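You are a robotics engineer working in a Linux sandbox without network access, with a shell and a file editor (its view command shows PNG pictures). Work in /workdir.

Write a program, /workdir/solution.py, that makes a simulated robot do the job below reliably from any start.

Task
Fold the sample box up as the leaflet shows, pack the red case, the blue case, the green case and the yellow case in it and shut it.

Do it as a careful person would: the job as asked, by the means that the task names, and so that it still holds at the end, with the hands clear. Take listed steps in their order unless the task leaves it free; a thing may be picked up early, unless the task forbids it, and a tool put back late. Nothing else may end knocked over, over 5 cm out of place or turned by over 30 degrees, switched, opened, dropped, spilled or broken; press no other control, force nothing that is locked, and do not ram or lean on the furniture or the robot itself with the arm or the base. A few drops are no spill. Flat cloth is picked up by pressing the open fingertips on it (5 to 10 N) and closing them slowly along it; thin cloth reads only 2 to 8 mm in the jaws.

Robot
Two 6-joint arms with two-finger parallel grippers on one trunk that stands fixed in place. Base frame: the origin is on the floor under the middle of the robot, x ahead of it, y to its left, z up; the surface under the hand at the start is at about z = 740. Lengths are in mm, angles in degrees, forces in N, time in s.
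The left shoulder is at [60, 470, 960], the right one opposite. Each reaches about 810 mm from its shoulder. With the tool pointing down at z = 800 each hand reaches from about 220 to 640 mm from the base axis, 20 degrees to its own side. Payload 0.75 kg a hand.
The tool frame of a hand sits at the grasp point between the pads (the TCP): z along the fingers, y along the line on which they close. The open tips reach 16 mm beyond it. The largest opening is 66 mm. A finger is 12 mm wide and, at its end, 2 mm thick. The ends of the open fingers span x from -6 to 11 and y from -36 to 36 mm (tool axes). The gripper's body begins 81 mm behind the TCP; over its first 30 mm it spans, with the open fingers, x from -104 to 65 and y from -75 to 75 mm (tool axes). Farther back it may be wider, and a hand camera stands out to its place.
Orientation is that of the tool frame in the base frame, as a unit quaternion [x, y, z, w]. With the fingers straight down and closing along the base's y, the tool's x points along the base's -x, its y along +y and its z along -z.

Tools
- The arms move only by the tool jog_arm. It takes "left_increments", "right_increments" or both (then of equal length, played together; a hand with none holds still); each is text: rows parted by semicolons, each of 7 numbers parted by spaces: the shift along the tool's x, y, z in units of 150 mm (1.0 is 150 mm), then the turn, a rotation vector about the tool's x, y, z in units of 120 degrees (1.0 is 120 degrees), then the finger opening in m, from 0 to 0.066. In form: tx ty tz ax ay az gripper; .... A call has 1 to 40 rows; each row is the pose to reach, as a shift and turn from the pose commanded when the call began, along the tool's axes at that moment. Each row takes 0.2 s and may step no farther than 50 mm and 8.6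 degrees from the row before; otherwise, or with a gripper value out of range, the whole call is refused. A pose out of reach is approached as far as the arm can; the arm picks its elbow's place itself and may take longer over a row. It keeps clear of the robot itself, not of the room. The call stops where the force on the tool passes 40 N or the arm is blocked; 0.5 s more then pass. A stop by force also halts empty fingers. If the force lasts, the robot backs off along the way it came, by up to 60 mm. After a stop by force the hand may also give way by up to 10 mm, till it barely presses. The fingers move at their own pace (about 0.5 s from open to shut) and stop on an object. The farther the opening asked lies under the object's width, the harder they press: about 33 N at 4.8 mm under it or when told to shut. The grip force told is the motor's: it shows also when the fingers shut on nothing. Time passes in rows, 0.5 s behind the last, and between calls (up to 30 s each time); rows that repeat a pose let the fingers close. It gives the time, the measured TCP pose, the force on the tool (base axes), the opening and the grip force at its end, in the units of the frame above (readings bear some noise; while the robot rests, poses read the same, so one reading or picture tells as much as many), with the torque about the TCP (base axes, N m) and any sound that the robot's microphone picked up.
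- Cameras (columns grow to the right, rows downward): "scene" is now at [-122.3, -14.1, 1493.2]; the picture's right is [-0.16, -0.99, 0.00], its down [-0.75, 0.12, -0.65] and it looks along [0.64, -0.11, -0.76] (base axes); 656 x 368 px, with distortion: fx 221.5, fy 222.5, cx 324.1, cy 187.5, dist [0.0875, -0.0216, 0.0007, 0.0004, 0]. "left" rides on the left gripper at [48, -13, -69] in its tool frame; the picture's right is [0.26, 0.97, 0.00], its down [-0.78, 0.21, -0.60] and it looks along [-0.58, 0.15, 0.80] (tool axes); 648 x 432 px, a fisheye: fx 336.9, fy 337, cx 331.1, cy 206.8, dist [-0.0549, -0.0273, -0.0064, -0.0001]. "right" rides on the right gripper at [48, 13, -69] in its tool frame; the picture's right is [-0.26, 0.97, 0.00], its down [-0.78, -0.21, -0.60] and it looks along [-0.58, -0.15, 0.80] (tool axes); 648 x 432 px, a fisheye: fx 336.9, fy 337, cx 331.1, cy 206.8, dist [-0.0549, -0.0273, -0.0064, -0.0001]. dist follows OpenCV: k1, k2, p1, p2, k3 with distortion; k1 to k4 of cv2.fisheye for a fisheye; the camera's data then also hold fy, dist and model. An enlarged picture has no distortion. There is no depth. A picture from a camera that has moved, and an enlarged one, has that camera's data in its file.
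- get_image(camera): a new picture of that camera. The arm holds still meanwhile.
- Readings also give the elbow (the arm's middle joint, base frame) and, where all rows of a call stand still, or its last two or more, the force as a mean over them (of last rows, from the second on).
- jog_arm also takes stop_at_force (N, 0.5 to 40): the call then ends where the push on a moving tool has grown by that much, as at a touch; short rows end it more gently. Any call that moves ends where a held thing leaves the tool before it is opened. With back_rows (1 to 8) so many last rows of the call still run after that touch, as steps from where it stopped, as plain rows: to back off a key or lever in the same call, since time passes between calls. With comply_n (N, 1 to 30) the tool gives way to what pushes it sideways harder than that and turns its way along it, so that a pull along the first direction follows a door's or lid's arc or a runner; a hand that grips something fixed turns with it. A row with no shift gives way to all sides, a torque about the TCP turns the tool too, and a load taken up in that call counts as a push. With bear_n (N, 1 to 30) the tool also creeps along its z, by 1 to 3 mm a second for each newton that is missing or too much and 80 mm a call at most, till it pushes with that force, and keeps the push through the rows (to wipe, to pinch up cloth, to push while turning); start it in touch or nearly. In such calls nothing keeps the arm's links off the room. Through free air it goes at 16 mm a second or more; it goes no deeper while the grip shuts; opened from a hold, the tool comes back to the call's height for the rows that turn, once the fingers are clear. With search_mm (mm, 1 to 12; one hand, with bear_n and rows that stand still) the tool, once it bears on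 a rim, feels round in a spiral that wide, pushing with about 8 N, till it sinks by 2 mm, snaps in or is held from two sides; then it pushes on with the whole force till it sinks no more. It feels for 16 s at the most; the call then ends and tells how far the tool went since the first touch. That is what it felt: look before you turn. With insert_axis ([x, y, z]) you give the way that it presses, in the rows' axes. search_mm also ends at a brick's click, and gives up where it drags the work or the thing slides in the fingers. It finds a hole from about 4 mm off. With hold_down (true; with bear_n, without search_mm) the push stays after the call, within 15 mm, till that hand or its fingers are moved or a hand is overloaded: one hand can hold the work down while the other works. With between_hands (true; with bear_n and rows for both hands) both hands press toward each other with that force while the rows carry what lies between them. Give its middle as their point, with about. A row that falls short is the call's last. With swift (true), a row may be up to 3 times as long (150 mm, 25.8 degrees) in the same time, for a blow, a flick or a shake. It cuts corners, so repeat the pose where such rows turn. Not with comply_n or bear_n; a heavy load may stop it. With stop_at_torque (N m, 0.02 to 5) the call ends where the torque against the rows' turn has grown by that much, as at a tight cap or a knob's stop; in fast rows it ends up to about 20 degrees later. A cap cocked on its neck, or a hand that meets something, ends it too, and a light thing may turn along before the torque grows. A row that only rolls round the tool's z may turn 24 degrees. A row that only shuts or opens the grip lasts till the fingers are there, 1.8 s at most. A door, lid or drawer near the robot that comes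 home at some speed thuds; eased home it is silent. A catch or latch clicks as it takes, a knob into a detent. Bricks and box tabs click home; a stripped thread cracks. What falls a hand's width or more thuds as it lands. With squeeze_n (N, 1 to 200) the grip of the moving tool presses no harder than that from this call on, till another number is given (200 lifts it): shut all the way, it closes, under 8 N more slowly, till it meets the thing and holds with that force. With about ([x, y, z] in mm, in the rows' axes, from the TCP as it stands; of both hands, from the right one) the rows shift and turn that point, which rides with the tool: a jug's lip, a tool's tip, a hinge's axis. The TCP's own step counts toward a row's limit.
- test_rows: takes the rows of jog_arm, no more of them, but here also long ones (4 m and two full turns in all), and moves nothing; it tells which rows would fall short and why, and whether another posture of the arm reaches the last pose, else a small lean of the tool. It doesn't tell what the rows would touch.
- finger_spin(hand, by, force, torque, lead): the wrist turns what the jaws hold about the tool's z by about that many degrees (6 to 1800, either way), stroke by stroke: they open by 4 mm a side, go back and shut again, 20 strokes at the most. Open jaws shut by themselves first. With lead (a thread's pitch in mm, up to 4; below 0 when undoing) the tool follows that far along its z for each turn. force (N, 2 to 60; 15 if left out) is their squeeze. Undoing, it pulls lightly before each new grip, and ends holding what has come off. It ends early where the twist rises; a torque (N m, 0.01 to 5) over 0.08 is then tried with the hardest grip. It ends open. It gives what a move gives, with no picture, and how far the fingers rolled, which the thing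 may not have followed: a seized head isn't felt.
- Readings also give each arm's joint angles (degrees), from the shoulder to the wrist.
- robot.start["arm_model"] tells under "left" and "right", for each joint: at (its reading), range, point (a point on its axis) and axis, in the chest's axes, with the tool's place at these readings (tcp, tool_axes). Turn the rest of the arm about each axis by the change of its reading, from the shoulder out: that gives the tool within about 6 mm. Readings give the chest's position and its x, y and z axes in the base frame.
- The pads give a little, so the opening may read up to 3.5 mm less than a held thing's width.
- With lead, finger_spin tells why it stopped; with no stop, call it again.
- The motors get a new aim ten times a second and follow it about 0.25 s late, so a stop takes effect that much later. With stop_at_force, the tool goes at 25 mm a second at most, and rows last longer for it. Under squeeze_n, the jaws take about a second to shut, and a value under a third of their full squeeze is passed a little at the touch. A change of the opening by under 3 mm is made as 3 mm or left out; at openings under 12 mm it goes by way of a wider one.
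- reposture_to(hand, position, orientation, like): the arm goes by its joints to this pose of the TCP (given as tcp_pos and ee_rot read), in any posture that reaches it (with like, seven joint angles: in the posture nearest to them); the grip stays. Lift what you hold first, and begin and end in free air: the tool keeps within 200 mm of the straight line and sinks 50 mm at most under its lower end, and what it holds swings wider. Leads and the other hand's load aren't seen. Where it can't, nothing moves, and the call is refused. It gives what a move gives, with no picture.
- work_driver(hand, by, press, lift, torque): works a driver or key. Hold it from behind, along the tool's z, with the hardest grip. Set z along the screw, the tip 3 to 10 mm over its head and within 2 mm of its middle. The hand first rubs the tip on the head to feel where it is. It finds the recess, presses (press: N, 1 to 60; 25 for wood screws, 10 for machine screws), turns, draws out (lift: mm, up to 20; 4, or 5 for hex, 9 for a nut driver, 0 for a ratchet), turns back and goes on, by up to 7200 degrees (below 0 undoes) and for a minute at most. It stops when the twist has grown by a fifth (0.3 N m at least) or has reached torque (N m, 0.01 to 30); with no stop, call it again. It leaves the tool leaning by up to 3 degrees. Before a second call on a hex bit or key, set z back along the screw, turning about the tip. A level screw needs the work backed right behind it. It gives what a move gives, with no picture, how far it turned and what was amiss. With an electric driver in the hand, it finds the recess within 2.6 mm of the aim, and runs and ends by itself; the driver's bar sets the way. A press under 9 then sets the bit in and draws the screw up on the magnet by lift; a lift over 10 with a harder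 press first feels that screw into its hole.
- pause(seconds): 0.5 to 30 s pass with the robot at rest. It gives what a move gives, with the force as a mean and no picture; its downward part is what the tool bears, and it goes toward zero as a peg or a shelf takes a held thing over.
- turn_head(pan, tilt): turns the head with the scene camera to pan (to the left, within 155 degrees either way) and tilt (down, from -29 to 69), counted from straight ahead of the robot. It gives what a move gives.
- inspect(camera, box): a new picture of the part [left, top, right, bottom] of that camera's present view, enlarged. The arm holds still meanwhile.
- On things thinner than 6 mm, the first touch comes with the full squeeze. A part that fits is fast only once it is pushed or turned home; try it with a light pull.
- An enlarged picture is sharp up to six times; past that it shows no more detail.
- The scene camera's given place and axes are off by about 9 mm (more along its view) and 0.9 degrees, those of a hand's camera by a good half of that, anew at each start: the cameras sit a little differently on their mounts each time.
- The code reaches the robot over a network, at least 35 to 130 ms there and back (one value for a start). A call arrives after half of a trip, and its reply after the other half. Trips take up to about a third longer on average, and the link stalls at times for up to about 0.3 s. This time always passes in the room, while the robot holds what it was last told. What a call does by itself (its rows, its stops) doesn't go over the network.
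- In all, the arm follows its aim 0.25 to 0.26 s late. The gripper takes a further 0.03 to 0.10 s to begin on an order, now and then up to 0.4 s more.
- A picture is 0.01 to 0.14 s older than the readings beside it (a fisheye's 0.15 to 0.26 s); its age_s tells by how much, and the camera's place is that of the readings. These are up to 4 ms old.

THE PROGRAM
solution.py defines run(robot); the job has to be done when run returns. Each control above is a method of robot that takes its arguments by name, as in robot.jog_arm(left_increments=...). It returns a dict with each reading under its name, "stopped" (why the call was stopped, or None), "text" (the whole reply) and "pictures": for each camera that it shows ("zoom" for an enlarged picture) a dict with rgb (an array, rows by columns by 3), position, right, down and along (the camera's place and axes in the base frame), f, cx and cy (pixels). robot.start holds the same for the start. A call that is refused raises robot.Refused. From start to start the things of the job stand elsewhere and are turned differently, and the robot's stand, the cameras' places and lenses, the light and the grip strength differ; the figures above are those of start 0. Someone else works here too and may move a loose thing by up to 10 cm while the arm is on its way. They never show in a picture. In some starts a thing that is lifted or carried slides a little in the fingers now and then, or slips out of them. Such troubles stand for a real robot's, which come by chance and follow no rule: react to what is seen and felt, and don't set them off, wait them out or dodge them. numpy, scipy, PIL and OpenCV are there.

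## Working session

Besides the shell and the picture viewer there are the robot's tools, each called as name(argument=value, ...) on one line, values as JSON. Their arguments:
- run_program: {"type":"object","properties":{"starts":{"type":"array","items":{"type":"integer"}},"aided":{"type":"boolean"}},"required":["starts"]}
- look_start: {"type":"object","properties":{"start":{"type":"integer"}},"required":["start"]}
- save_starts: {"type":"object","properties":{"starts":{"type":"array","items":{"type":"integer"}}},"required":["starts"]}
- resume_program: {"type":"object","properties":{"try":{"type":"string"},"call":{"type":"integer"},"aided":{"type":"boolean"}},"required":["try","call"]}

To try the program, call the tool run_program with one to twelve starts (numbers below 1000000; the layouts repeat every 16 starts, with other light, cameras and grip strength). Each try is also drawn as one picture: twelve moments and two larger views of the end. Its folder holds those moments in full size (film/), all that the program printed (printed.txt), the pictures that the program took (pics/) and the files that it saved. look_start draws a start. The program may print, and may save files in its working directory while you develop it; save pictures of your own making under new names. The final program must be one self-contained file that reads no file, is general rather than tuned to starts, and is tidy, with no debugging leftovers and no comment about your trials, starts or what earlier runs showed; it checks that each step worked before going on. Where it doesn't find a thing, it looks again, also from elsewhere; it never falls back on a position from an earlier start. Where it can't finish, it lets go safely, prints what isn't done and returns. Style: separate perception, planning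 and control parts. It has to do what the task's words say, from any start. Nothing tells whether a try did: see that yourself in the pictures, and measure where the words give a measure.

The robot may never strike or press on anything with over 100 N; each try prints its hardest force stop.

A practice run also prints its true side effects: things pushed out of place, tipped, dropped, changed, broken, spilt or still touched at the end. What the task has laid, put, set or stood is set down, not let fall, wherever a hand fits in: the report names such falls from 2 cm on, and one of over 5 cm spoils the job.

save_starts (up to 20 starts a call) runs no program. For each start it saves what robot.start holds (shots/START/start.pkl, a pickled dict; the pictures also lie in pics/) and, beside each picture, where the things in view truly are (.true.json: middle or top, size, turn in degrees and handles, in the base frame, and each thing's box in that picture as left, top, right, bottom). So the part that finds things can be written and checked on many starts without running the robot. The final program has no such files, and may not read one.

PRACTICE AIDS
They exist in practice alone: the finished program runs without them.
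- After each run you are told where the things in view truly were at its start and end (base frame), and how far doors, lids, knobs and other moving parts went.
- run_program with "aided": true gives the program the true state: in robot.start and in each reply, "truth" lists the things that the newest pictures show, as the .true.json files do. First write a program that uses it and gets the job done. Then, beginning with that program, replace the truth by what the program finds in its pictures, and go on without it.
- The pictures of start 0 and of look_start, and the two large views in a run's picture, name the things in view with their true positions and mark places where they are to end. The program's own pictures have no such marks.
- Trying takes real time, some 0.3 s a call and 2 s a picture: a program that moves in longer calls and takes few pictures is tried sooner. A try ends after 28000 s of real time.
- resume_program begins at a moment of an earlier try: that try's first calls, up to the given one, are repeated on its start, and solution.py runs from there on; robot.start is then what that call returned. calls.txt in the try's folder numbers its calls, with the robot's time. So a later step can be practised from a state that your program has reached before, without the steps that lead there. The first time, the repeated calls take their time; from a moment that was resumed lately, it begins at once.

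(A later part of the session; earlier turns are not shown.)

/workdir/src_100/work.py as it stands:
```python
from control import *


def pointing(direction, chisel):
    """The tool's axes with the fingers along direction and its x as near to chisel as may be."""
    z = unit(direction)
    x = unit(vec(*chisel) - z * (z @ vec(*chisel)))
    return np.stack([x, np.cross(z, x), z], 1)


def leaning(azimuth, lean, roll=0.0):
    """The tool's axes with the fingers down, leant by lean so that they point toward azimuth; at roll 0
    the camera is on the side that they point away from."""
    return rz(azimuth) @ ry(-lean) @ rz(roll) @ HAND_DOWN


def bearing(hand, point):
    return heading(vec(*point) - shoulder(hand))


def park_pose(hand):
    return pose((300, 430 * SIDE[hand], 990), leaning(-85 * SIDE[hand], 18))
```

```bash
cd /workdir; sed -n 1,340p src/plan.py
```

```text
from work import *

# ======================================================================================
# Planning: strokes of a hand in the box frame, and where the box has to lie for them
# ======================================================================================


def edge_points(solid, step=16.0):
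    """Points along the edges of a solid made by block()."""
    points = []
    for i in range(8):
        for j in (i | 1, i | 2, i | 4):
            if j != i:
                count = int(np.linalg.norm(solid[j] - solid[i]) / step) + 2
                points.append(np.linspace(solid[i], solid[j], count))
    return np.unique(np.vstack(points).round(3), axis=0)


FOREARM_RADIUS = 45.0
BODY_POINTS = {h: np.vstack([edge_points(s) for s in hand_body_solids(h)]) for h in SIDE}


def finger_points(opening, sides=(1, -1), step=1.0):
    """Points along the long edges of the fingers."""
    z = np.arange(16, -81, -step)
    table = np.array([(at, *x, *y) for at, x, y in FINGER_SECTIONS])[::-1]
    x0, x1, y0, y1 = (np.interp(z, table[:, 0], table[:, k]) for k in range(1, 5))
    return np.vstack([np.c_[x, s * (opening / 2 + y), z] for s in sides for x in (x0, x1) for y in (y0, y1)])


def hand_points(hand, T, opening):
    return apply(T, np.vstack([BODY_POINTS[hand], finger_points(opening, step=12.0)]))


def arm_points(hand, T, opening):
    """The hand and, as points on its axis, the forearm."""
    frames = joint_frames(hand, joints_for(hand, T))
    return hand_points(hand, T, opening), np.linspace(frames[2][:3, 3], frames[4][:3, 3], 14)


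def arms_apart(one, other):
    """Least distance between two arms, as given by arm_points."""
    return min(cKDTree(a).query(b, distance_upper_bound=200)[0].min() - FOREARM_RADIUS * (i + j)
               for i, a in enumerate(one) for j, b in enumerate(other))


def box_clearance(points, angles):
    """Least distance of points (box frame) from the panels that don't lie on the table."""
    least = np.inf
    for name, T in panel_poses(angles).items():
        outline = PANELS[name][3]
        if apply(T, np.c_[outline, np.zeros(len(outline))])[:, 2].max() > 6:
            distances = distance_to_block(apply(inverse(T), points), np.r_[outline.min(0), 0], np.r_[outline.max(0), CARD])
            least = min(least, distances.min())
    return least


def case_clearance(points, case):
    half = CASE_WIDTH / 2
    return distance_to_block(apply(inverse(case), points), vec(-half, -half, 0), vec(half, half, CASE_HEIGHT)).min(initial=np.inf)


def outline_of(points, step=12.0):
    """Points round the convex hull of points as seen from above."""
    if not len(points):
        return np.zeros((0, 2))
    hull = cv2.convexHull(points[:, :2].astype("f4"))[:, 0].astype(float)
    return np.vstack([np.linspace(a, b, int(np.linalg.norm(b - a) / step) + 1, endpoint=False)
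                      for a, b in zip(hull, np.roll(hull, -1, 0))])


class Shadow:
    """What a set of points (z from the table) covers from above, in the layers that obstacles take up."""

    def __init__(self, points, thin=outline_of):
        z = points[:, 2]
        self.low = 6 * np.unique(np.rint(points[z < CASE_HEIGHT + 9, :2] / 6), axis=0)
        self.plate = thin(points[(z > 22) & (z < PLATE_Z + 12 - TABLE_Z)])
        self.foot, self.high = thin(points[z < 60]), thin(points[(z >= 60) & (z < 240)])


class Room:
    """The fixed things on the table, and the cases that lie on it."""

    def __init__(self, distances, cases):
        self.distances, self.cases = distances, cases

    def without(self, colours):
        return Room(self.distances, {colour: case for colour, case in self.cases.items() if colour not in colours})

    @staticmethod
    def placed(frames, xy):
        return np.einsum("nij,mj->nmi", frames[:, :2, :2], xy) + frames[:, None, :2, 3]

    def free(self, xy):
        cells = np.rint((xy - (MAP_X[0], MAP_Y[0])) / MAP_CELL).astype(int)
        cells = np.clip(cells, 0, np.array(self.distances.shape) - 1)
        return self.distances[cells[..., 0], cells[..., 1]]

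    def clearance(self, frames, shadow):
        """For each frame that the shadow may be given in: its distance from the fixed things.
        The leaflet leans away from the box, which leaves more room higher up."""
        return np.min([(self.placed(frames, shadow.plate)[..., 0] - PLATE_X - 6).min(1, initial=999),
                       self.free(self.placed(frames, shadow.foot)).min(1, initial=999) - 4,
                       self.free(self.placed(frames, shadow.high)).min(1, initial=999) + 10], 0)

    def from_case(self, colour, xy):
        case, half = self.cases[colour], vec(CASE_WIDTH, CASE_WIDTH) / 2
        return distance_to_block((xy - case[:2, 3]) @ case[:2, :2], -half, half).min(-1, initial=999)

    def near(self, xy, gap):
        """The cases that lie within the gap of these points."""
        return [colour for colour in self.cases if self.from_case(colour, xy) < gap]

    def in_the_way(self, frames, shadow, gap):
        """For each frame and each case: whether the shadow comes within the gap of it."""
        low = self.placed(frames, shadow.low)
        return np.array([self.from_case(colour, low) < gap for colour in self.cases], bool).reshape(-1, len(frames)).T


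def crease_frame(hinge, along, angles=None):
    """In the box frame: origin on the crease, x across it to the flap lying flat, z to the inner face."""
    parent, at, axis, _ = PANELS[hinge]
    return panel_poses(angles or {})[parent] @ pose(at + np.abs(axis) * along,
                                                     np.stack([np.cross(UP, axis), -axis, UP], 1))


def crease_torque(hinge, angle):
    """N mm that it takes to fold a crease to this angle."""
    _, _, axis, outline = PANELS[hinge]
    return 1.1 * np.ptp(outline @ axis[:2]) * min(angle / 10, 1)


def jaws(point, finger, tilt, opening, flip, lean=0.0):
    """The tool in a crease frame, closing across the crease, with a fingertip (1: the outer one, -1: the
    inner one) at point (x, z). Tilt raises the outer one; lean turns the hand about the line between them."""
    across = vec(cos(tilt), 0, sin(tilt))
    z = ry(-tilt) @ vec(0, sin(lean), -cos(lean))
    middle = vec(point[0], 0, point[1]) + ry(-tilt) @ vec(-finger * opening / 2, 0, TIP_HALF_WIDTH * abs(sin(lean)))
    return tip_at(middle, np.stack([np.cross(flip * across, z), flip * across, z], 1))


class Stroke:
    """What one hand does, as named runs of waypoints in the box frame; the first waypoint is in free air."""

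    def __init__(self, hand, frame=np.eye(4), cost=0.0, **runs):
        self.hand, self.cost, self.frame = hand, cost, frame
        self.runs = {name: [way.seen_from(frame) for way in ways] for name, ways in runs.items()}
        ways = [way for run in self.runs.values() for way in run]
        self.first = ways[0]
        self.keys, opening = [(raised_to(ways[0].tool, 110), ways[0].grip)], None
        for way in ways:
            opening = opening if way.grip is None else way.grip
            mm, degrees = gap_between(self.keys[-1][0], way.tool)
            if mm > 25 or degrees > 12 or way is ways[-1] or way.force @ way.force > 50 and mm > 4:
                self.keys.append((way.tool, opening))

    def points(self):
        return np.vstack([hand_points(self.hand, T, opening) for T, opening in self.keys])

    def tree(self):
        return cKDTree(self.points)

    def shadow(self):
        return Shadow(self.points)

    def miss(self, run, tool):
        """How far the tip of a tool (box frame) is from the end of a run, along the stroke's own axes."""
        return (apply(tool, TIP) - apply(self.runs[run][-1].tool, TIP)) @ self.frame[:3, :3]

    def margin(self, boxes, room):
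        """For each pose of the box: by how many mm, roughly, it may lie off before this stroke fails."""
        margin = np.min([3 * joint_margin(self.hand, boxes @ T) - 9 for T, _ in self.keys], 0)
        reached = np.flatnonzero(margin > 0)
        if len(reached):
            margin[reached] = np.minimum(margin[reached], room.clearance(boxes[reached], self.shadow))
        return margin


def hands_apart(worker, holder):
    held = hand_points(holder.hand, holder.runs["press"][-1].tool, 0)
    return worker.tree.query(held, distance_upper_bound=60)[0].min()


def variants(alongs, leans=(0,)):
    return itertools.product(SIDE, alongs, leans, (1, -1))


CRACK_SLANT = 3.0


def crack_strokes(hinge, width, alongs, slant, tilt=36):
    """Close the fingers lightly, the outer one slanted down to the table, till it meets the edge of a flat flap.
    Pin the card beside the flap with the inner one, and tilt the hand about that."""
    light, hard = (0, 0, -10), (0, 0, -31)
    for hand, along, lean, flip in variants(alongs):
        def at(opening, from_edge, t=-slant):
            return jaws((width - from_edge, CARD / 2), -1, t, opening, flip, lean)
        yield Stroke(hand, crease_frame(hinge, along),
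                     hover=[Way(raised(at(65, 60), 9), 65)],
                     press=[Way(at(65, 60), force=light, pace=4, rest=1), Way(at(58, 60), 53, light, pace=2, rest=3),
                            Way(at(53, 55), force=hard, pace=2, rest=2)],
                     tilt=[Way(at(53, 55), 33, hard, rest=3), Way(at(53, 55, 8), force=hard, pace=3),
                           Way(at(49, 55, tilt), 27, hard, pace=6)],
                     leave=[Way(at(62, 55, tilt - 10), 66, (0, 0, -4), pace=8), Way(raised(at(64, 58, 0), 14), pace=12)])


def lift_path(width, start, angle):
    """Where the tip of an upright finger is when its face, set beside the edge of a flap at the start
    angle, has pushed it to this angle."""
    grip = np.clip(width * sin(start) - CARD / 2, 4.0, 14.0)
    if angle <= 90:
        x, z = width * cos(angle) + CARD / 2 * sin(angle), width * sin(angle) - CARD / 2 * cos(angle)
        return vec(x - 0.088 * grip, z - grip)
    return (ry(-angle) @ (width - 12, 0, -CARD / 2))[::2]


def sweep_strokes(hinge, width, alongs, start, end, press):
    """Fold a flap that stands a little off the table over, with the inner face of one finger."""
    for hand, along, lean, flip in variants(alongs, (0, 15, -15)):
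        def at(angle, shift=(0, 0)):
            return jaws(lift_path(width, start, angle) + shift, 1, -3 if angle < 40 else 0, 66, flip, lean)

        def push(angle):
            return ry(-angle) @ (0, 0, crease_torque(hinge, angle) / (width - 12)) - (2 * (angle < 60), 0, 0)
        fold = [Way(at(a), force=push(a), pace=5) for a in np.linspace(start, end, 12)]
        yield Stroke(hand, crease_frame(hinge, along), cost=abs(lean),
                     hover=[Way(at(start, (8, 9)), 66)],
                     fold=[Way(at(start, (8, 1)), pace=5)] + fold,
                     press=[Way(at(end), force=ry(-end) @ (0, 0, press), pace=3, rest=3)],
                     leave=[Way(at(110), pace=8), Way(at(90, (14, 0)), pace=8), Way(at(90, (14, 25)))])


def ear_strokes(ear, end=139, start=0, height=8):
    """Take an ear of a standing side loosely between the fingertips and turn it in."""
    s = 1 if "+" in ear else -1
    radius = 47 if "front" in ear else 42
    frame = crease_frame(ear, s * (SIDE_U + height), {"side" + ear[-1]: 90}) @ pose((0, 0, -0.5))
    upward = frame[2, :3]
    for hand, lean, flip in itertools.product(SIDE, (0, 12, -12), (1, -1)):
        def at(angle, opening, back=0.0, up=0.0):
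            z, y = ry(-angle) @ (-upward * cos(lean) + (sin(lean), 0, 0)), ry(-angle) @ (0, 0, flip)
            tip = ry(-angle) @ (radius, 0, opening / 2 - CARD / 2 - back) + up * upward
            return tip_at(tip, np.stack([np.cross(y, z), y, z], 1))
        fold = [Way(at(a, 6), force=ry(-a) @ (0, 0, crease_torque(ear, a) / radius), pace=10)
                for a in np.linspace(start, end, 11)[1:]]
        yield Stroke(hand, frame, cost=abs(lean),
                     hover=[Way(at(start, 40, 22, 54 - height), 40)],
                     fold=[Way(at(start, 40, 20), pace=10), Way(at(start, 6, 1.6), 6, pace=5)] + fold,
                     leave=[Way(at(a, 6), pace=10) for a in np.linspace(end, 0.6 * end, 5)[1:]]
                     + [Way(at(0.6 * end, 16, 6), 16), Way(at(0.6 * end, 16, 6, 63 - height), pace=12)])


def on_inner_wall(front, top, inner, radius):
    """In the front wall's crease frame: (x, z) of a point on the back of the inner wall at these angles."""
    def way(angle):
        return vec(cos(angle), sin(angle))
    return (WALL_H * way(front) + (TOP_V - INNER_V) * way(front + top) + CARD / 2 * way(front + top + inner - 90)
            + radius * way(front + top + inner))


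def locking_runs(flip, lean):
    """Pinch the front wall and the inner wall at their foot and get the tabs into their slots: by dragging
    the inner wall down with the grip eased, or by rocking the hand so that the inner finger sinks."""
    def at(z, grip, down=0.0, tilt=0.0, **how):
        return Way(jaws((-4.2, z), 0, tilt, 0, flip, lean), grip, (0, 0, -down), **how)
    return dict(pinch=[at(16, 0, pace=1.5, rest=3, snap=True)],
                again=[at(14, 22, rest=2, snap=True), at(12, 22, 3, pace=2, rest=1), at(12, 0, 3, rest=4, snap=True)],
                drag=[at(16, 0, 6, pace=1, rest=5), at(14, 0, 14, pace=1, rest=2), at(12, 0, 22, pace=1, rest=2)],
                rock=[at(16, 18, 2, rest=2, snap=True), at(16, 18, tilt=-7, pace=3, rest=1), at(16, 0, tilt=-7, rest=4, snap=True),
                      at(16, 0, 4, -2, pace=3), at(16, 0, 4, 14, pace=3, rest=1)],
                leave=[at(14, 14, rest=2, snap=True), at(14, 28, rest=2), at(62, 28, pace=12)])


def pinch_strokes():
    for hand, along, lean, flip in variants((0,), (0, 15, -15)):
        runs = locking_runs(flip, lean)
        yield Stroke(hand, crease_frame("front", along), cost=abs(lean), hover=runs["leave"][-1:],
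                     reach=[Way(runs["pinch"][0].tool, 28, pace=10)], **runs)


def roll_strokes(front, top, inner):
    """Stand the front wall up, from the table or from where it has sprung back to. Then either crease its top,
    by a push close to it, or roll the inner wall over with the inner finger while the outer one backs the
    front wall."""
    for hand, along, lean, flip in variants((0,), (0, 15, -15)):
        def shut(point, push=0.0):
            return Way(jaws(point, -1, -50, 0, flip, lean), 0, (-push, 0, 0), 6)

        def behind(angles, radius, force=0.0, least=0.0, off=0.0, pace=4, rest=0):
            wall, total = angles[0], sum(angles)
            slope = np.interp(total, (160, 180, 202, 225, 243), (50, 37, 20, 6, 0))
            point = on_inner_wall(*angles, radius) + off * vec(sin(total), -cos(total))
            opening = np.clip((CARD / 2 + 2 + off - point @ (sin(wall), -cos(wall))) / sin(wall + slope), least, 64)
            push = np.minimum(ry(-total) @ (0, 0, force), (-min(force, 2), 0, 0))
            return Way(jaws(point, -1, -slope, opening, flip, lean), opening, push, pace, rest)
        least = 48 * (top + inner < 100)
        if front < 20:
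            end = on_inner_wall(0, 1, 14, INNER_H)
            hover = shut((end[0] + 8, 11))
            stand = [shut((end[0] + 8, 1.5))] + [
                shut(on_inner_wall(*angles, INNER_H) - grip * vec(sin(26), cos(26)), 1.5) for angles, grip in
                (((0, 1, 14), end[1] - 1), ((6, 5, 22), 13), ((14, 10, 28), 15), ((30, 10, 30), 16))]
            stand += [behind((a, 16, 16), r, 3, w, pace=6) for a, r, w in ((45, 28, 12), (60, 25, 24), (75, 22, 36), (90, 20, 36))]
        else:
            hover = behind((front, top, inner), 26, 0, least, 13)
            stand = [behind((a, top, inner), 26, 3, least, pace=6) for a in np.linspace(front, 90, 5)]
        bend = max(inner, 8) + 8
        yield Stroke(hand, crease_frame("front", along), cost=abs(lean), hover=[hover], stand=stand,
                     crease=[behind((90, a, bend), r, force, w, pace=3, rest=1) for a, r, force, w in
                             ((30, 20, 8, 36), (45, 19, 8, 36), (60, 16, 9, 34), (74, 13, 11, 0), (88, 11, 13, 0), (100, 11, 16, 0))
                             if a > top],
                     back=[behind((a, t, bend - 8), r, 0, 36, off, 8) for a, t, r, off in ((90, 70, 13, 0), (70, 57, 20, 3), (50, 57, 26, 13))],
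                     roll=[behind((90, t, i), r, force, w, pace=3) for t, i, r, force, w in
                           ((78, 10, 27, 5, 48), (92, 14, 28, 7, 42), (97, 28, 30, 10, 0), (97, 42, 32, 7, 0), (97, 56, 35, 6, 0))
                           if t + i > top + inner + 8],
                     swing=[Way(jaws((x, 12 + 0.12 * (x + 23.5)), -1, slope, 3.5 - x, flip, lean), 3.5 - x - squeeze, pace=1.5)
                            for x, slope, squeeze in ((-23.5, 4, 0), (-18, 7, 6), (-13, 7, 6))],
                     **locking_runs(flip, lean))


def ridge_strokes():
    """Press the top of the rolled wall down, with the edges of both fingertips across it."""
    for hand, along, lean, flip in variants((0, -30, 30), (0, 10, -10)):
        R = rx(lean) @ rz(90 * flip) @ HAND_DOWN
        T = tip_at((along, -WALL_V + 4.5, WALL_H + CARD), R)
        yield Stroke(hand, cost=abs(lean) + abs(along) / 3, hover=[Way(raised(T, 14), 20)],
                     press=[Way(T, force=(0, 0, -force), pace=4, rest=3) for force in (10, 22, 31)],
                     leave=[Way(T, pace=4), Way(raised(T, 25))])


def lift_strokes(flap, angle=30):
    """Pinch the standing lid flap and raise the lid by it, so that the back wall stays off the table."""
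    for hand, along, lean, flip in variants((0, -45, 45), (0, 15, -15)):
        def at(back, opening, up=0.0):
            frame = crease_frame("flap", along, {"back": back})
            point = (ry(-flap) @ (20 + up, 0, -opening / 2))[::2]
```

```bash
cd /workdir; sed -n 340,669p src/plan.py
```

```text
            point = (ry(-flap) @ (20 + up, 0, -opening / 2))[::2]
            T = frame @ jaws(point, 1, flap - 90, opening, flip, lean)
            return inverse(crease_frame("flap", along)) @ T
        yield Stroke(hand, crease_frame("flap", along), cost=abs(lean) + abs(along) / 9,
                     hover=[Way(at(0, 36, 26), 36)],
                     pinch=[Way(at(0, 36), pace=10), Way(at(0, CARD), 0, rest=3)],
                     lift=[Way(at(a, CARD), pace=12) for a in (angle / 3, angle / 1.5, angle, angle / 1.5, angle * 0.42)],
                     leave=[Way(at(angle * 0.42, 30), 30, rest=1), Way(at(angle * 0.42, 30, 35))])


def behind_lid(back, lid, radius):
    """In the back wall's crease frame: (x, z) of a point on the outside of the lid."""
    return (ry(-back) @ (WALL_H, 0, 0) + ry(-back - lid) @ (radius, 0, -CARD / 2))[::2]


def back_strokes(start, end=94):
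    """Slip the lower finger under the lid's end and raise it till the back wall stands."""
    reach = FLAP_V - WALL_V
    low = 0.38 * (reach * sin(start) - 3)
    for hand, along, lean, flip in variants((0, -30, 30), (0, 15, -15)):
        def at(point, back, push=0.0, pace=15):
            return Way(jaws(point, 1, -50 + max(back - 45, 0) / 2, 66, flip, lean), 66, ry(-back) @ (0, 0, push), pace)
        rise = [at(behind_lid(a, 0, 123 + a / 10), a, 1.6) for a in np.linspace(start + 4, end, 10)]
        yield Stroke(hand, crease_frame("back", along), cost=abs(lean) + abs(along) / 3,
                     hover=[at((reach + 22, low + 26), 0)],
                     fold=[at((reach + 14, low), 0, pace=8), at((reach - 14, low), 0, pace=6)] + rise,
                     leave=[at(behind_lid(a, 0, 130), a) for a in (78, 62, 46, 32)]
                     + [at(behind_lid(32, 0, 190), 32), at(behind_lid(32, 0, 190) + (10, 70), 32)])


def lid_strokes(radius=86):
    """With the shut fingers behind the lid, stand the back wall up and carry the lid over and down."""
    for hand, along, lean, flip in variants((0, -30, 30), (0, 15, -15)):
        def at(point, push=(0, 0, 0), pace=12, rest=0):
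            return Way(jaws(point, -1, -48, -3, flip, lean), 0, push, pace, rest)

        def behind(back, lid, r, pace=12):
            torque = crease_torque("lid", 90) - 65 * sin(lid)
            return at(behind_lid(back, lid, r), ry(-back - lid) @ (0, 0, torque / r), pace)
        shut = behind_lid(90, 90, radius - 6)
        yield Stroke(hand, crease_frame("back", along), cost=abs(lean) + abs(along) / 3,
                     hover=[at(behind_lid(30, 0, 190))],
                     fold=[at(behind_lid(26, 0, 120))] + [behind(a, 0, r) for a, r in ((45, 105), (60, 100), (75, 90))]
                     + [behind(90, a, radius - 8 + a / 8) for a in np.linspace(0, 58, 6)],
                     low=[behind(90, 67, radius, 5)],
                     press=[at(shut, (-1, 0, -6), 3), at(shut, (-2, 0, -12), 3, 2)],
                     leave=[at(shut, pace=3), at(shut + (0, 12), pace=4), at(shut + (12, 60))])


def wall_strokes(force=22):
    """Press on the top of the front wall, leaning away from the lid; then push the edge of the lid's flap
    in over the wall with the upright back of a finger."""
    for hand, along, lean, flip in variants((0, -40, 40), (0, 15, -15)):
        def at(shift, tilt, push=(0, 0, 0), pace=4, rest=0):
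            return Way(jaws(vec(0, WALL_H + CARD / 2) + shift, -1, -tilt, 0, flip, lean), 0, push, pace, rest)
        yield Stroke(hand, crease_frame("front", along), cost=abs(lean) / 3 + abs(along) / 5, hover=[at((-5, 9), 42)],
                     press=[at((-5, 0), 42, (-3, 0, -force / 2)), at((-5, 0), 42, (-6, 0, -force), rest=1)],
                     off=[at((-5, 0), 42, (0, 0, -5)), at((3, 5), 42), at((40, 12), 42, pace=10), at((40, 6), 22, pace=10)],
                     brace=[at((x, 6), 22, (-push, 0, 0), 4) for x, push in ((10, 0), (2, 1), (-6, 2.5), (-13, 3.5))],
                     leave=[at((0, 8), 22), at((25, 20), 22, pace=8)])


LEANS = [(0, 0)] + [(azimuth, lean) for lean in (15, 30) for azimuth in range(0, 360, 45)]


def hold_strokes(spots, force=22):
    """Press the card on the table with the shut fingers."""
    for hand, spot, (azimuth, lean), roll in itertools.product(SIDE, spots, LEANS, (0, 90, 180, 270)):
        R = leaning(azimuth, lean, roll)
        T = tip_at((*spot, CARD + TIP_HALF_WIDTH * abs(R[2, 0])), R)
        yield Stroke(hand, cost=lean / 3 + 3 * spots.index(spot), hover=[Way(raised(T, 9), 0)],
                     press=[Way(T, force=(0, 0, -force), pace=4, rest=1)], leave=[Way(raised(T, 15), pace=5)])


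def square_strokes(side):
    """Pinch a side so that it stands upright."""
    for hand, along, lean, flip in variants((0, 30), (0, 15, -15)):
        def at(z, opening):
            return jaws((0, z), 0, 4, opening, flip, lean)
        yield Stroke(hand, crease_frame(side, along), cost=abs(lean), hover=[Way(at(54, 36), 36)],
                     pinch=[Way(at(14, 36), pace=10), Way(at(14, 0), 0, rest=4)],
                     leave=[Way(at(14, 26), 26, rest=2), Way(at(54, 26), pace=12)])


def clamp_strokes(force=22):
    """Pinch a side at its foot so that it stands upright, and press the box on the table."""
    for side in ("side+", "side-"):
        for hand, (along, away), flip in itertools.product(SIDE, ((45, 0), (34, 15), (18, 28)), (1, -1)):
            lean = -away if "+" in side else away

            def at(x, z, opening):
                return jaws((x, z), -1, 3, opening, flip, lean)
            yield Stroke(hand, crease_frame(side, along), cost=abs(lean) / 3,
                         hover=[Way(at(-8, 52, 36), 36)],
                         reach=[Way(at(-8, 4, 36), pace=10)],
                         pinch=[Way(at(-CARD / 2, 4, CARD), 0, pace=4, rest=4)],
                         press=[Way(at(-CARD / 2, CARD / 2, CARD), force=(0, 0, -force), pace=4, rest=1)],
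                         leave=[Way(at(-CARD / 2, 5, CARD), pace=4), Way(at(-8, 6, 20), 20, rest=1),
                                Way(at(-8, 52, 20), pace=12)])


CASE_LEANS = (0, 10, -10, 20, -20, 35, -35, 50, -50)


def case_grip(lean):
    """The tool in a case's frame, closing along its x."""
    return tip_at((0, 0, 5 + TIP_HALF_WIDTH * abs(sin(lean))), leaning(90, lean))


def packed_pose(colour):
    return pose((*CASE_SPOTS[colour], CARD))


def put_strokes(colour, hand):
    for lean, yaw in itertools.product(CASE_LEANS[:5], (0, 180)):
        T = packed_pose(colour) @ pose(R=rz(yaw)) @ case_grip(lean)
        yield Stroke(hand, cost=abs(lean), put=[Way(T, 52)])


class Task:
    """The ways in which one hand may do a piece of work, and in which the other may hold the box meanwhile.
    clear(stroke) tells whether a holder keeps off the box; the arms stay the gap apart."""

    def __init__(self, workers, holders=(), clear=lambda stroke: True, gap=22, lever_cost=0.0):
        self.workers, self.holders, self.gap, self.lever_cost = list(workers), list(holders), gap, lever_cost
        self.clear = functools.cache(clear)
        self.apart = functools.cache(hands_apart)

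    def margins(self, strokes, boxes, room):
        return np.array([stroke.margin(boxes, room) for stroke in strokes]).reshape(-1, len(boxes))

    def go_together(self, worker, holder, box):
        if worker.hand == holder.hand or not self.clear(holder) or self.apart(worker, holder) < self.gap:
            return False
        held = arm_points(holder.hand, box @ holder.runs["press"][-1].tool, 0)
        return all(arms_apart(held, arm_points(worker.hand, box @ T, opening)) >= self.gap for T, opening in worker.keys)

    def levers(self):
        """How far each holder is from the line along which each worker pushes."""
        tips = np.array([apply(holder.first.tool, TIP) for holder in self.holders])
        return np.array([np.abs(apply(inverse(worker.frame), tips)[:, 1]) for worker in self.workers])

    def pick(self, working, holding, boxes, least):
        """Given their margins, the best worker and holder for all of these poses of the box, or None."""
        def costs(strokes, margins):
            return np.where(margins >= least, [stroke.cost for stroke in strokes] - np.minimum(margins, 25), np.inf)
        cost = costs(self.workers, working)
        if not self.holders:
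            return (self.workers[cost.argmin()], None) if cost.min() < np.inf else None
        cost = cost[:, None] + costs(self.holders, holding) + self.lever_cost * self.levers
        pairs = np.argwhere(cost < np.inf)
        for i, j in pairs[np.argsort(cost[cost < np.inf])]:
            if all(self.go_together(self.workers[i], self.holders[j], box) for box in boxes):
                return self.workers[i], self.holders[j]
        return None

    def choice(self, boxes, room, least):
        return self.pick(*(self.margins(strokes, boxes, room).min(1) for strokes in (self.workers, self.holders)), boxes, least)

    def choices(self, boxes, room, least):
        """The choice for each of the box's poses in turn."""
        working, holding = (self.margins(strokes, boxes, room) for strokes in (self.workers, self.holders))
        return (self.pick(working[:, k], holding[:, k], [box], least) for k, box in enumerate(boxes))


def blank_shadow(angles):
    return Shadow(rim_points(angles)[::2], lambda points: points[:, :2])


def slide_between(start, boxes, f):
    """The poses that a fraction f of straight slides from one pose of the box leads to."""
    a = vec(*start[:2, 3], heading(start[:, 0]))
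    return np.array([on_table(*(a + f * (vec(*box[:2, 3], heading(box[:, 0])) - a))) for box in boxes])


def find_place(task, later, box, angles, room, first_yaw):
    """Where to slide the box to for a task, and for as many of the later ones as may be."""
    yaw = heading(box[:, 0])
    yaws = {yaw} | {y for y in first_yaw + np.arange(-24, 25, 8.0) if abs(y) < max(abs(yaw), 10) and abs(y - yaw) > 4}
    places = np.array(list(itertools.product(np.arange(280, 490, 12.5), np.arange(-215, 130, 15.0), yaws)))
    boxes = np.array([on_table(*place) for place in places])
    blank = blank_shadow(angles)
    keep = (room.clearance(boxes, blank) > 8) & (task.margins(task.workers, boxes, room).max(0) >= 8)
    places, boxes = places[keep], boxes[keep]
    if not len(boxes):
        raise Failed("there is no place where the hands reach the box")
    blocked = room.in_the_way(boxes, blank, 24)
    passable = np.ones(len(boxes), bool)
    for f in np.linspace(0, 1, 8)[1:-1]:
        between = slide_between(box, boxes, f)
        passable &= room.clearance(between, blank) > min(room.clearance(box[None], blank)[0] - 2, 4)
        blocked |= room.in_the_way(between, blank, 8)
    cost = (0.5 * np.linalg.norm(places[:, :2] - box[:2, 3], axis=1) + 2 * np.abs(places[:, 2]) + 70 * blocked.sum(1)
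            + 4 * np.maximum(22 - task.margins(task.workers, boxes, room).max(0), 0))
    for rank, other in enumerate(later):
        cost += 50 / (1 + rank / 3) * (other.margins(other.workers, boxes, room).max(0) < 14)
    order = [k for k in np.argsort(cost) if passable[k]]
    for least in (14, 8):
        for first in range(0, len(order), 120):
            batch = order[first:first + 120]
            for k, chosen in zip(batch, task.choices(boxes[batch], room, least)):
                if chosen:
                    return boxes[k]
    raise Failed("there is no place where the hands reach the box")


def sweep_between(hand, a, b):
    """Poses from a to b with the tip on a straight line, turned as the joints would turn."""
    q, tips = [joints_for(hand, T) for T in (a, b)], [apply(T, TIP) for T in (a, b)]
    count = int(max(np.abs(q[1] - q[0]).max() / 20, np.linalg.norm(tips[1] - tips[0]) / 45)) + 1
    return [tip_at(tips[0] + f * (tips[1] - tips[0]), tool_at(hand, q[0] + f * (q[1] - q[0]))[:3, :3])
            for f in np.arange(1, count) / count] + [b]


def find_route(hand, start, goal, height, room_at):
    """Poses that lift a hand, carry it over and lower it. room_at(pose) is below 0 where it would be too near to something."""
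    best = (-np.inf,)
    for top in TABLE_Z + height + np.array([0, 60, 120]):
        a, b = raised_to(start, top), raised_to(goal, top)
        enough = min(0, room_at(a) - 3, room_at(b) - 3) if top == TABLE_Z + height else 0
        detours = [[pose(rz(azimuth) @ (130, 0, 0)) @ end] for azimuth in range(0, 360, 45) for end in (b, a)]
        for detour in [[]] + detours:
            corners = [a, *detour, b]
            poses = [a] + [T for pair in zip(corners, corners[1:]) for T in sweep_between(hand, *pair)]
            least = 0.0
            for T in poses:
                least = min(least, room_at(T), 20 * joint_margin(hand, T))
                if least < min(best[0], -8):
                    break
            if least >= max(enough, -8):
                return poses + [goal]
            if least > best[0]:
                best = (least, poses + [goal])
    return best[1]


def find_case_move(case, targets, room_at):
    """The hand and the grip (the tool in the case's frame) that take a case to the first of the targets that
    any grip serves. room_at(hand, pose, opening) is below 0 where a hand would be too near to something."""
    def usable(hand, T):
        return all(joint_margin(hand, P) > 4 and room_at(hand, P, 58) > 0 for P in (T, raised(T, 65), T @ pose((0, 0, -60))))

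    picks = [(hand, quarter, lean) for lean in CASE_LEANS for hand in SIDE for quarter in (0, 90, 180, 270)
             if usable(hand, case @ pose(R=rz(quarter)) @ case_grip(lean))]
    for target in targets:
        moves = []
        for (hand, quarter, lean), half in itertools.product(picks, (0, 180)):
            pick, put = (T @ case_grip(lean) for T in (case @ pose(R=rz(quarter)), target @ pose(R=rz(half))))
            if joint_margin(hand, put) > 4:
                swing = np.abs(joints_for(hand, put) - joints_for(hand, pick)).max()
                margin = min(joint_margin(hand, pick), joint_margin(hand, put), 12)
                moves.append((abs(lean) + swing / 15 - margin, len(moves), hand, pick, put))
        for _, _, hand, pick, put in sorted(moves):
            if room_at(hand, put, 50) > 0 and joint_margin(hand, raised(put, 65)) > 4:
                return hand, pick, put
    return None


def spare_places(colour, box, taken, room):
    """Poses at which a case lies handy, off the box and away from the taken points, the best first."""
    xy = np.array(list(itertools.product(np.arange(260, 560, 20.0), np.arange(-520, 521, 20.0))))
    away = np.minimum(cKDTree(taken).query(xy)[0],
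                      distance_to_block((xy - box[:2, 3]) @ box[:2, :2], vec(-130, -150), vec(130, 280)))
    free = (away > 58) & (room.free(xy) > 70)
    for other, case in room.cases.items():
        free &= (np.linalg.norm(xy - case[:2, 3], axis=1) > 85) | (other == colour)
    here = room.cases[colour][:2, 3]
    cost = 0.2 * np.linalg.norm(xy - here, axis=1) - np.minimum(away, 130) + 0.3 * np.abs(xy[:, 0] - 380)
    return [on_table(*xy[k], yaw) for k in np.argsort(cost) if free[k] for yaw in (0, 90)][:80]


class Flap:
    """A flap that is folded up from the table: its width, the places along it to work at, the angle to
    sweep it to and the force to press it with, the least angle to rest at, and where to hold the card."""

    def __init__(self, width, alongs, end, press, enough, spots):
        self.width, self.alongs, self.end, self.press, self.enough, self.spots = width, alongs, end, press, enough, spots


ON_FLOOR = [(0, 45), (0, -45), (0, 100), (0, -100)]
ON_LID = [(0, 190), (0, 150), (0, 230), (40, 150), (-40, 150), (0, 100)]
FLAPS = {**{"side" + tag: Flap(WALL_H, (-55, 0, 55), 151, 14, 80, ON_FLOOR) for tag in "+-"},
         **{"wing" + tag: Flap(37.5, (205, 185, 225), 153, 16, 90.5, ON_LID) for tag in "+-"},
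         "flap": Flap(36, (0, -45, 45), 112, 7, 58, ON_LID)}


@functools.cache
def crack_task(hinge, slant=CRACK_SLANT):
    if hinge == "top":
        return Task(crack_strokes(hinge, TOP_V - INNER_END_V, (0,), slant))
    return Task(crack_strokes(hinge, FLAPS[hinge].width, FLAPS[hinge].alongs, slant))


def keeps_off(states, cases=()):
    """A test whether a stroke keeps off the box in these states, and off these cases in it."""
    return lambda stroke: (all(box_clearance(stroke.points, angles) > 10 for angles in states)
                           and all(case_clearance(stroke.points, case) > 2.5 for case in cases))


def sweep_task(hinge, angles):
    flap = FLAPS[hinge]
    return Task(sweep_strokes(hinge, flap.width, flap.alongs, max(angles[hinge], 14), flap.end, flap.press),
                hold_strokes(flap.spots, 28), keeps_off([{**angles, hinge: flap.end - 5}]), lever_cost=0.25)


def ear_task(ear, angles):
    """The back ears are turned farther, so that they rest square and let the back wall up."""
    end, height = (139, 8) if "front" in ear else (158, 26)
    return Task(ear_strokes(ear, end, angles[ear], height), hold_strokes([(0, 30), (0, -30), (0, 100), (0, -100)]),
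                keeps_off([angles, {**angles, ear: 90}, {**angles, ear: end}]))


def slide_tasks(angles, cases):
    """Ways to slide the box: with one hand on the floor and one on the lid, which also turns it, or with one."""
    clear = keeps_off([angles], cases)
    on_floor = [stroke for stroke in hold_strokes([(0, -30), (0, 30)], 12) if clear(stroke)]
    if angles["back"] > 3:
        return [Task(on_floor)]
    return [Task(on_floor, hold_strokes([(0, 190), (0, 230), (0, 150)], 12), clear, gap=35), Task(on_floor)]


@functools.cache
def roll_task(front=0, top=0, inner=0):
    return Task(roll_strokes(front, top, inner), clamp_strokes(), gap=8)


@functools.cache
def lid_task():
    return Task(lid_strokes(), wall_strokes())
```

```bash
cd /workdir; cat src/control.py src/work.py src/geom.py src/armmodel.py
```

```text
from track import *

# ======================================================================================
# Control
# ======================================================================================

HAND_DOWN = np.diag([-1.0, 1.0, -1.0])
PRESSED_IN = 0.6                # how much lower a fingertip reads when it presses hard


class Stopped(Failed):
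    """The robot ended a move by itself."""


def tip_at(point, R, part=(0, 0, 0)):
    """The tool's pose with the middle of the tips (or a part beside it, in tool axes) at a point."""
    return pose(point, R) @ pose(-TIP - vec(*part))


def raised(T, mm):
    return pose((0, 0, mm)) @ T


def raised_to(T, height):
    return raised(T, max(0.0, height - apply(T, TIP)[2]))


class Hand:
    """One arm: what it was told, what it reads, and how its joints trail their command."""

    def __init__(self, name, start, estimate):
        self.name, self.estimate = name, estimate
        self.command = self.goal = None
        self.synced = False                 # whether the command is known exactly
        self.grip = WIDE_OPEN
        self.trim = np.zeros((2, 6))        # learnt lag of each joint, turning down and up
        self.sense = np.zeros(6)            # which way each joint last turned
        self.force = np.zeros(3)
        self.touches = 0
        self.take(start)

    def take(self, reply):
        self.read = tool_reading(reply, self.name)
        self.width = reply[self.name + "_grip_width"]
        self.felt = vec(*reply[self.name + "_contact_force"])

    @property
    def tool(self):
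        return self.estimate.tool(self.name, self.read)

    @property
    def tip(self):
        return apply(self.tool, TIP)

    def commands(self, steps):
        """The poses to command so that the tool goes through these (pose, force) steps, in spite of
        its sag and of the dead band of its joints."""
        q_now = joints_for(self.name, self.read if self.force @ self.force < 1 else self.read_goal)
        commands, self.turned = [], np.zeros(6, bool)
        for tool, force in steps:
            q = self.estimate.joints(self.name, tool)
            frames = joint_frames(self.name, q)
            sag, band = sag_and_friction(frames)
            push = JOINT_GIVE * joint_torques(frames, apply(tool, TIP), force)
            bearing_down = (np.abs(push) > 0.3) & (force @ force > 50)
            moves = np.abs(q - q_now) > np.where(bearing_down, 0.6, 0.05)
            self.sense = np.where(moves, np.sign(q - q_now), np.where(bearing_down, np.sign(push), self.sense))
            self.turned |= moves
            q_now = np.where(moves, q, q_now)
            lag = self.sense * band * np.where(bearing_down, 0.5, 1) + np.where(self.sense > 0, self.trim[1], self.trim[0])
            commands.append(tool_at(self.name, q - sag + lag + push))
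        self.read_goal = tool_at(self.name, q)
        return commands

    def slacken(self):
        """After a stop the arm is told to stay where it is."""
        q = joints_for(self.name, self.read)
        self.command = tool_at(self.name, q - sag_and_friction(joint_frames(self.name, q))[0])
        self.goal, self.force, self.synced = self.tool, np.zeros(3), False

    def feel_table(self):
        """While the tip presses on flat card: learn by how much its height is off."""
        miss = self.tip[2] - apply(self.goal, TIP)[2] + PRESSED_IN
        if abs(miss) < (2.5 if self.touches else 7):
            self.touches += 1
            self.estimate.lift[self.name] -= miss * max(1 / self.touches, 0.4)

    def learn(self):
        """After a free move: take part of what each joint fell short into its lag."""
        short = self.estimate.joints(self.name, self.goal) - joints_for(self.name, self.read)
        for j in np.flatnonzero(self.turned & (np.abs(short) < 1.5)):
            row = int(self.sense[j] > 0)
            gain = 0.6 if short[j] * self.sense[j] > 0 else 0.3
            self.trim[row, j] = np.clip(self.trim[row, j] + gain * short[j], -0.6, 0.6)


class Way:
    """A waypoint: the tool's pose, the opening (None: as before), the force to push with at the tip, the pace
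    in mm a row, the rows to rest there, and whether the opening is asked for at once instead of bit by bit."""

    def __init__(self, tool, grip=None, force=(0, 0, 0), pace=20.0, rest=0, snap=False):
        self.tool, self.grip, self.force, self.pace, self.rest, self.snap = tool, grip, vec(*force), pace, rest, snap

    def seen_from(self, T):
        return Way(T @ self.tool, self.grip, T[:3, :3] @ self.force, self.pace, self.rest, self.snap)


class Motion:
    """Moves one or both hands through waypoints given as true poses."""

    def __init__(self, robot, estimate):
        self.robot = robot
        self.hands = {name: Hand(name, robot.start, estimate) for name in SIDE}
        self.clicks = 0

    def take(self, reply):
        for hand in self.hands.values():
            hand.take(reply)
        self.reply = reply
        self.clicks += (reply.get("heard") or "").count("click")
        return reply

    def pause(self, seconds):
        self.take(self.robot.pause(seconds=seconds))

    def command(self, name, tool):
        """Command a pose outright."""
        self.take(self.robot.reposture_to(hand=name, position=tool[:3, 3].tolist(),
                                          orientation=Rotation.from_matrix(tool[:3, :3]).as_quat().tolist()))
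        self.hands[name].command, self.hands[name].synced = tool, True

    def reposture(self, name, tool):
        self.command(name, tool)
        self.hands[name].goal, self.hands[name].force = self.hands[name].tool, np.zeros(3)

    def steps(self, paths):
        """Cut waypoints, played together, into rows of (pose, force, opening) for each hand."""
        last = {n: Way(self.hands[n].goal, self.hands[n].grip, self.hands[n].force) for n in paths}
        rows = {n: [] for n in paths}
        for ways in zip(*paths.values()):
            count = 1
            for name, way in zip(paths, ways):
                mm, degrees = gap_between(last[name].tool, way.tool)
                count = max(count, int(np.ceil(max(mm / way.pace, degrees / min(6.0, way.pace * 0.6)))))
            rest = max(way.rest for way in ways)
            for name, way in zip(paths, ways):
                a = last[name]
                grip = a.grip if way.grip is None else way.grip
                for k in range(1, count + rest + 1):
                    f = min(k / count, 1.0)
                    tool = blend(a.tool @ pose(TIP), way.tool @ pose(TIP), f) @ pose(-TIP)
                    rows[name].append((tool, a.force + f * (way.force - a.force), a.grip + max(f, way.snap) * (grip - a.grip)))
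                last[name] = Way(way.tool, grip, way.force)
        return rows

    def run(self, paths, free=False, carrying=False, **options):
        """paths: for each hand that moves, its waypoints. free: nothing is touched at their end."""
        rows = self.steps(paths)
        poses, grips = {}, {}
        for name, steps in rows.items():
            hand = self.hands[name]
            poses[name] = hand.commands([step[:2] for step in steps])
            grips[name] = [step[2] for step in steps]
            hand.goal, hand.force = steps[-1][:2]
        self.play(poses, grips, options, carrying)
        if free:
            for name in paths:
                self.hands[name].learn()

    def play(self, poses, grips, options, carrying=False):
        """Send commanded poses, with rows put in where a step would be too long. Card that slips from
        between the fingers ends a call and slackens both arms; the rest is then sent again."""
        todo = [{name: (poses[name][k], grips[name][k]) for name in poses} for k in range(len(next(iter(poses.values()))))]
        while todo:
            rows, last = [], {name: self.hands[name].command for name in poses}
            for step in todo:
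                gaps = np.array([gap_between(last[name], step[name][0]) for name in poses])
                count = int(np.ceil(max((gaps / (45.0, 8.0)).max(), 1e-6)))
                rows += [{name: (blend(last[name], step[name][0], i / count), step[name][1]) for name in poses}
                         for i in range(1, count + 1)]
                last = {name: step[name][0] for name in poses}
            batch, texts = rows[:40], {}
            for name in poses:
                hand = self.hands[name]
                numbers = [np.r_[nudge_of(inverse(hand.command) @ row[name][0]) / ([150] * 3 + [120] * 3),
                                 np.clip(row[name][1], 0, WIDE_OPEN) / 1000] for row in batch]
                texts[name + "_increments"] = ";".join(" ".join("%.6f" % v for v in row) for row in numbers)
                hand.command, hand.grip = batch[-1][name]
            stopped = self.take(self.robot.jog_arm(**texts, **options))["stopped"]
            if "out of reach" in self.reply["text"]:
                stopped = "a pose was out of reach"
                print([l for l in self.reply["text"].split("\n") if "out of reach" in l])
            todo = rows[40:]
            if stopped:
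                if carrying or "left the tool" not in stopped:
                    for hand in self.hands.values():
                        hand.slacken()
                    raise Stopped(stopped)
                print("   (", stopped, ")")
                done = re.search(r"row (\d+)", stopped)
                done = int(done.group(1)) if done else len(batch)
                for name in sorted(SIDE, key=lambda n: n in poses):
                    self.command(name, rows[done - 1][name][0] if name in poses else self.hands[name].command)
                todo = rows[done:]

    def move(self, name, *ways, free=False, **options):
        self.run({name: list(ways)}, free, **options)

    def settle(self, name, tolerance=1.0, tries=4, **options):
        """Close in on the goal in free air."""
        hand = self.hands[name]
        for _ in range(tries):
            if np.linalg.norm(hand.tip - apply(hand.goal, TIP)) < tolerance:
                break
            self.move(name, Way(hand.goal), free=True, **options)
from control import *


def pointing(direction, chisel):
    """The tool's axes with the fingers along direction and its x as near to chisel as may be."""
    z = unit(direction)
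    x = unit(vec(*chisel) - z * (z @ vec(*chisel)))
    return np.stack([x, np.cross(z, x), z], 1)


def leaning(azimuth, lean, roll=0.0):
    """The tool's axes with the fingers down, leant by lean so that they point toward azimuth; at roll 0
    the camera is on the side that they point away from."""
    return rz(azimuth) @ ry(-lean) @ rz(roll) @ HAND_DOWN


def bearing(hand, point):
    return heading(vec(*point) - shoulder(hand))


def park_pose(hand):
    return pose((300, 430 * SIDE[hand], 990), leaning(-85 * SIDE[hand], 18))
import functools
import itertools
import re

import cv2
import numpy as np
from scipy.ndimage import map_coordinates
from scipy.spatial import cKDTree
from scipy.spatial.transform import Rotation

# ======================================================================================
# Geometry (mm, degrees; a pose is a 4 x 4 matrix)
# ======================================================================================

TABLE_Z = 740.0
UP = np.array([0.0, 0.0, 1.0])


class Failed(Exception):
    """A step of the job could not be done."""


def vec(*values):
    return np.array(values, float)


def unit(v):
    v = np.asarray(v, float)
    return v / (np.linalg.norm(v, axis=-1, keepdims=True) + 1e-12)


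def sin(deg):
    return np.sin(np.radians(deg))


def cos(deg):
    return np.cos(np.radians(deg))


def heading(v):
    return float(np.degrees(np.arctan2(v[1], v[0])))


def wrap(deg, period=360.0):
    return (deg + period / 2) % period - period / 2


def pose(p=(0.0, 0.0, 0.0), R=None):
    T = np.eye(4)
    T[:3, 3] = p
    if R is not None:
        T[:3, :3] = R
    return T


def inverse(T):
    return pose(-T[:3, :3].T @ T[:3, 3], T[:3, :3].T)


def apply(T, points):
    return np.asarray(points, float) @ T[:3, :3].T + T[:3, 3]


def turn(rotation_vector):
    return cv2.Rodrigues(np.radians(np.asarray(rotation_vector, float)))[0]


def turn_of(R):
    return np.degrees(Rotation.from_matrix(R[:3, :3]).as_rotvec())


def rx(deg):
    c, s = cos(deg), sin(deg)
    return np.array([[1, 0, 0], [0, c, -s], [0, s, c]])


def ry(deg):
    c, s = cos(deg), sin(deg)
    return np.array([[c, 0, s], [0, 1, 0], [-s, 0, c]])


def rz(deg):
    c, s = cos(deg), sin(deg)
    return np.array([[c, -s, 0], [s, c, 0], [0, 0, 1]])


def nudge(x):
    """The pose of a shift x[:3] and a rotation vector x[3:]."""
    return pose(x[:3], turn(x[3:6]))


def nudge_of(T):
    return np.r_[T[:3, 3], turn_of(T)]


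def on_table(x, y, yaw):
    return pose((x, y, TABLE_Z), rz(yaw))


def blend(A, B, f):
    return pose(A[:3, 3] + f * (B[:3, 3] - A[:3, 3]),
                A[:3, :3] @ turn(f * turn_of(A[:3, :3].T @ B[:3, :3])))


def gap_between(A, B):
    """Distance and angle between two poses."""
    D = inverse(A) @ B
    return np.linalg.norm(D[:3, 3]), np.linalg.norm(turn_of(D))
from geom import *

# ======================================================================================
# Model of the arms
# ======================================================================================

SIDE = {"left": 1, "right": -1}
UPPER_ARM, FOREARM, WRIST_TO_TCP = np.hypot(60.0, 300.0), 300.0, 199.8
WRIST_TO_TOOL = np.array([[0.0, 0, 1], [0, 1, 0], [-1, 0, 0]])
JOINT_AXIS = (2, 1, 1, 0, 1, 0)
JOINT_LOW = vec(-170, -100, 12, -150, 8, -170)
JOINT_HIGH = vec(170, 67, 170, 150, 122, 170)
LINK_MASSES = ((1, (20, 0, 210), 0.79), (2, (110, 0, 0), 0.32), (3, (50, 0, 0), 0.41),
               (4, (45, 0, 0), 0.12), (5, (5, 0, 0), 0.62))
JOINT_GIVE = vec(0.55, 0.175, 0.22, 0.5, 0.5, 2.0)       # degrees per N m

# The fingertip is a chisel: its edge runs along the tool's x, its middle is at TIP.
TIP = vec(3.55, 0.0, 16.0)
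TIP_HALF_WIDTH = 5.15
WIDE_OPEN = 66.0


def shoulder(hand):
    return vec(60.0, 470.0 * SIDE[hand], 960.0)


def joint_frames(hand, q):
    frames = [pose(shoulder(hand), rz(q[0]))]
    for shift, R in (((0, 0, 0), ry(q[1])), ((60, 0, 300), ry(q[2] - 90)), ((200, 0, 0), rx(q[3])),
                     ((100, 0, 0), ry(q[4])), ((105, 0, 0), rx(q[5])),
                     ((WRIST_TO_TCP - 105, 0, 0), WRIST_TO_TOOL)):
        frames.append(frames[-1] @ pose(shift, R))
    return frames


def tool_at(hand, q):
    return joint_frames(hand, q)[-1]


def joints_for(hand, T):
    """Joint angles for a tool pose (or a stack of them), elbow up and wrist bent down."""
    x, y, z = T[..., :3, 0], T[..., :3, 1], T[..., :3, 2]
    w = T[..., :3, 3] - WRIST_TO_TCP * z - shoulder(hand)
    d = np.linalg.norm(w, axis=-1)
    a, b = UPPER_ARM, FOREARM
    at_shoulder = np.arccos(np.clip((a * a + d * d - b * b) / (2 * a * d), -1, 1))
    at_wrist = np.arccos(np.clip((b * b + d * d - a * a) / (2 * b * d), -1, 1))
    rise, q1 = np.arcsin(w[..., 2] / d), np.arctan2(w[..., 1], w[..., 0])
    q2, pitch = np.arctan2(60.0, -300.0) - np.pi / 2 - rise - at_shoulder, at_wrist - rise
    c1, s1, cp, sp = np.cos(q1), np.sin(q1), np.cos(pitch), np.sin(pitch)

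    def along_forearm(v):
        return (c1 * v[..., 0] + s1 * v[..., 1]) * cp - sp * v[..., 2]

    side, up = c1 * z[..., 1] - s1 * z[..., 0], (c1 * z[..., 0] + s1 * z[..., 1]) * sp + cp * z[..., 2]
    return np.degrees(np.stack([q1, q2, pitch + np.pi / 2 - q2, np.arctan2(side, -up),
                                np.arccos(np.clip(along_forearm(z), -1, 1)),
                                np.arctan2(along_forearm(y), -along_forearm(x))], -1))


def joint_margin(hand, T):
    """Degrees left to the nearest joint limit; negative where the pose is out of reach."""
    q = joints_for(hand, T)
    return np.minimum(q - JOINT_LOW, JOINT_HIGH - q).min(-1)


def joint_torques(frames, point, force, upto=5):
    """Torques (N m) that a force at a point has about the joints up to the given one."""
    torques = np.zeros(6)
    for j in range(upto + 1):
        r, a = point - frames[j][:3, 3], frames[j][:3, JOINT_AXIS[j]]
        torques[j] = (a[0] * (r[1] * force[2] - r[2] * force[1]) + a[1] * (r[2] * force[0] - r[0] * force[2])
                      + a[2] * (r[0] * force[1] - r[1] * force[0])) / 1000
    return torques


def sag_and_friction(frames):
    """By how many degrees each joint hangs off its command, and the half width of its dead band."""
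    g = sum(joint_torques(frames, apply(frames[k], at), (0, 0, -9.81 * m), k) for k, at, m in LINK_MASSES)
    sag = vec(0, 0.15, 0, 0, 0, 0) + vec(0, 0.135, 0.175, 0.5, 0.55, 0) * g
    band = vec(0.25, 0.15, 0.35, 0.18, 0.15, 0.3) + vec(0, 0.085, 0.025, 0, 0, 0) * np.abs(g)
    return sag, band


def true_tool(hand, read, errors):
    """Where the tool is, from its reading and the arm's errors (6 joint offsets, a shift of the base)."""
    q = joints_for(hand, read)
    return pose(errors[6:9]) @ tool_at(hand, q + errors[:6]) @ inverse(tool_at(hand, q)) @ read


def joints_to_read(hand, T, errors):
    """The joint readings at which the tool truly is at T."""
    return joints_for(hand, pose(-errors[6:9]) @ T) - errors[:6]
```

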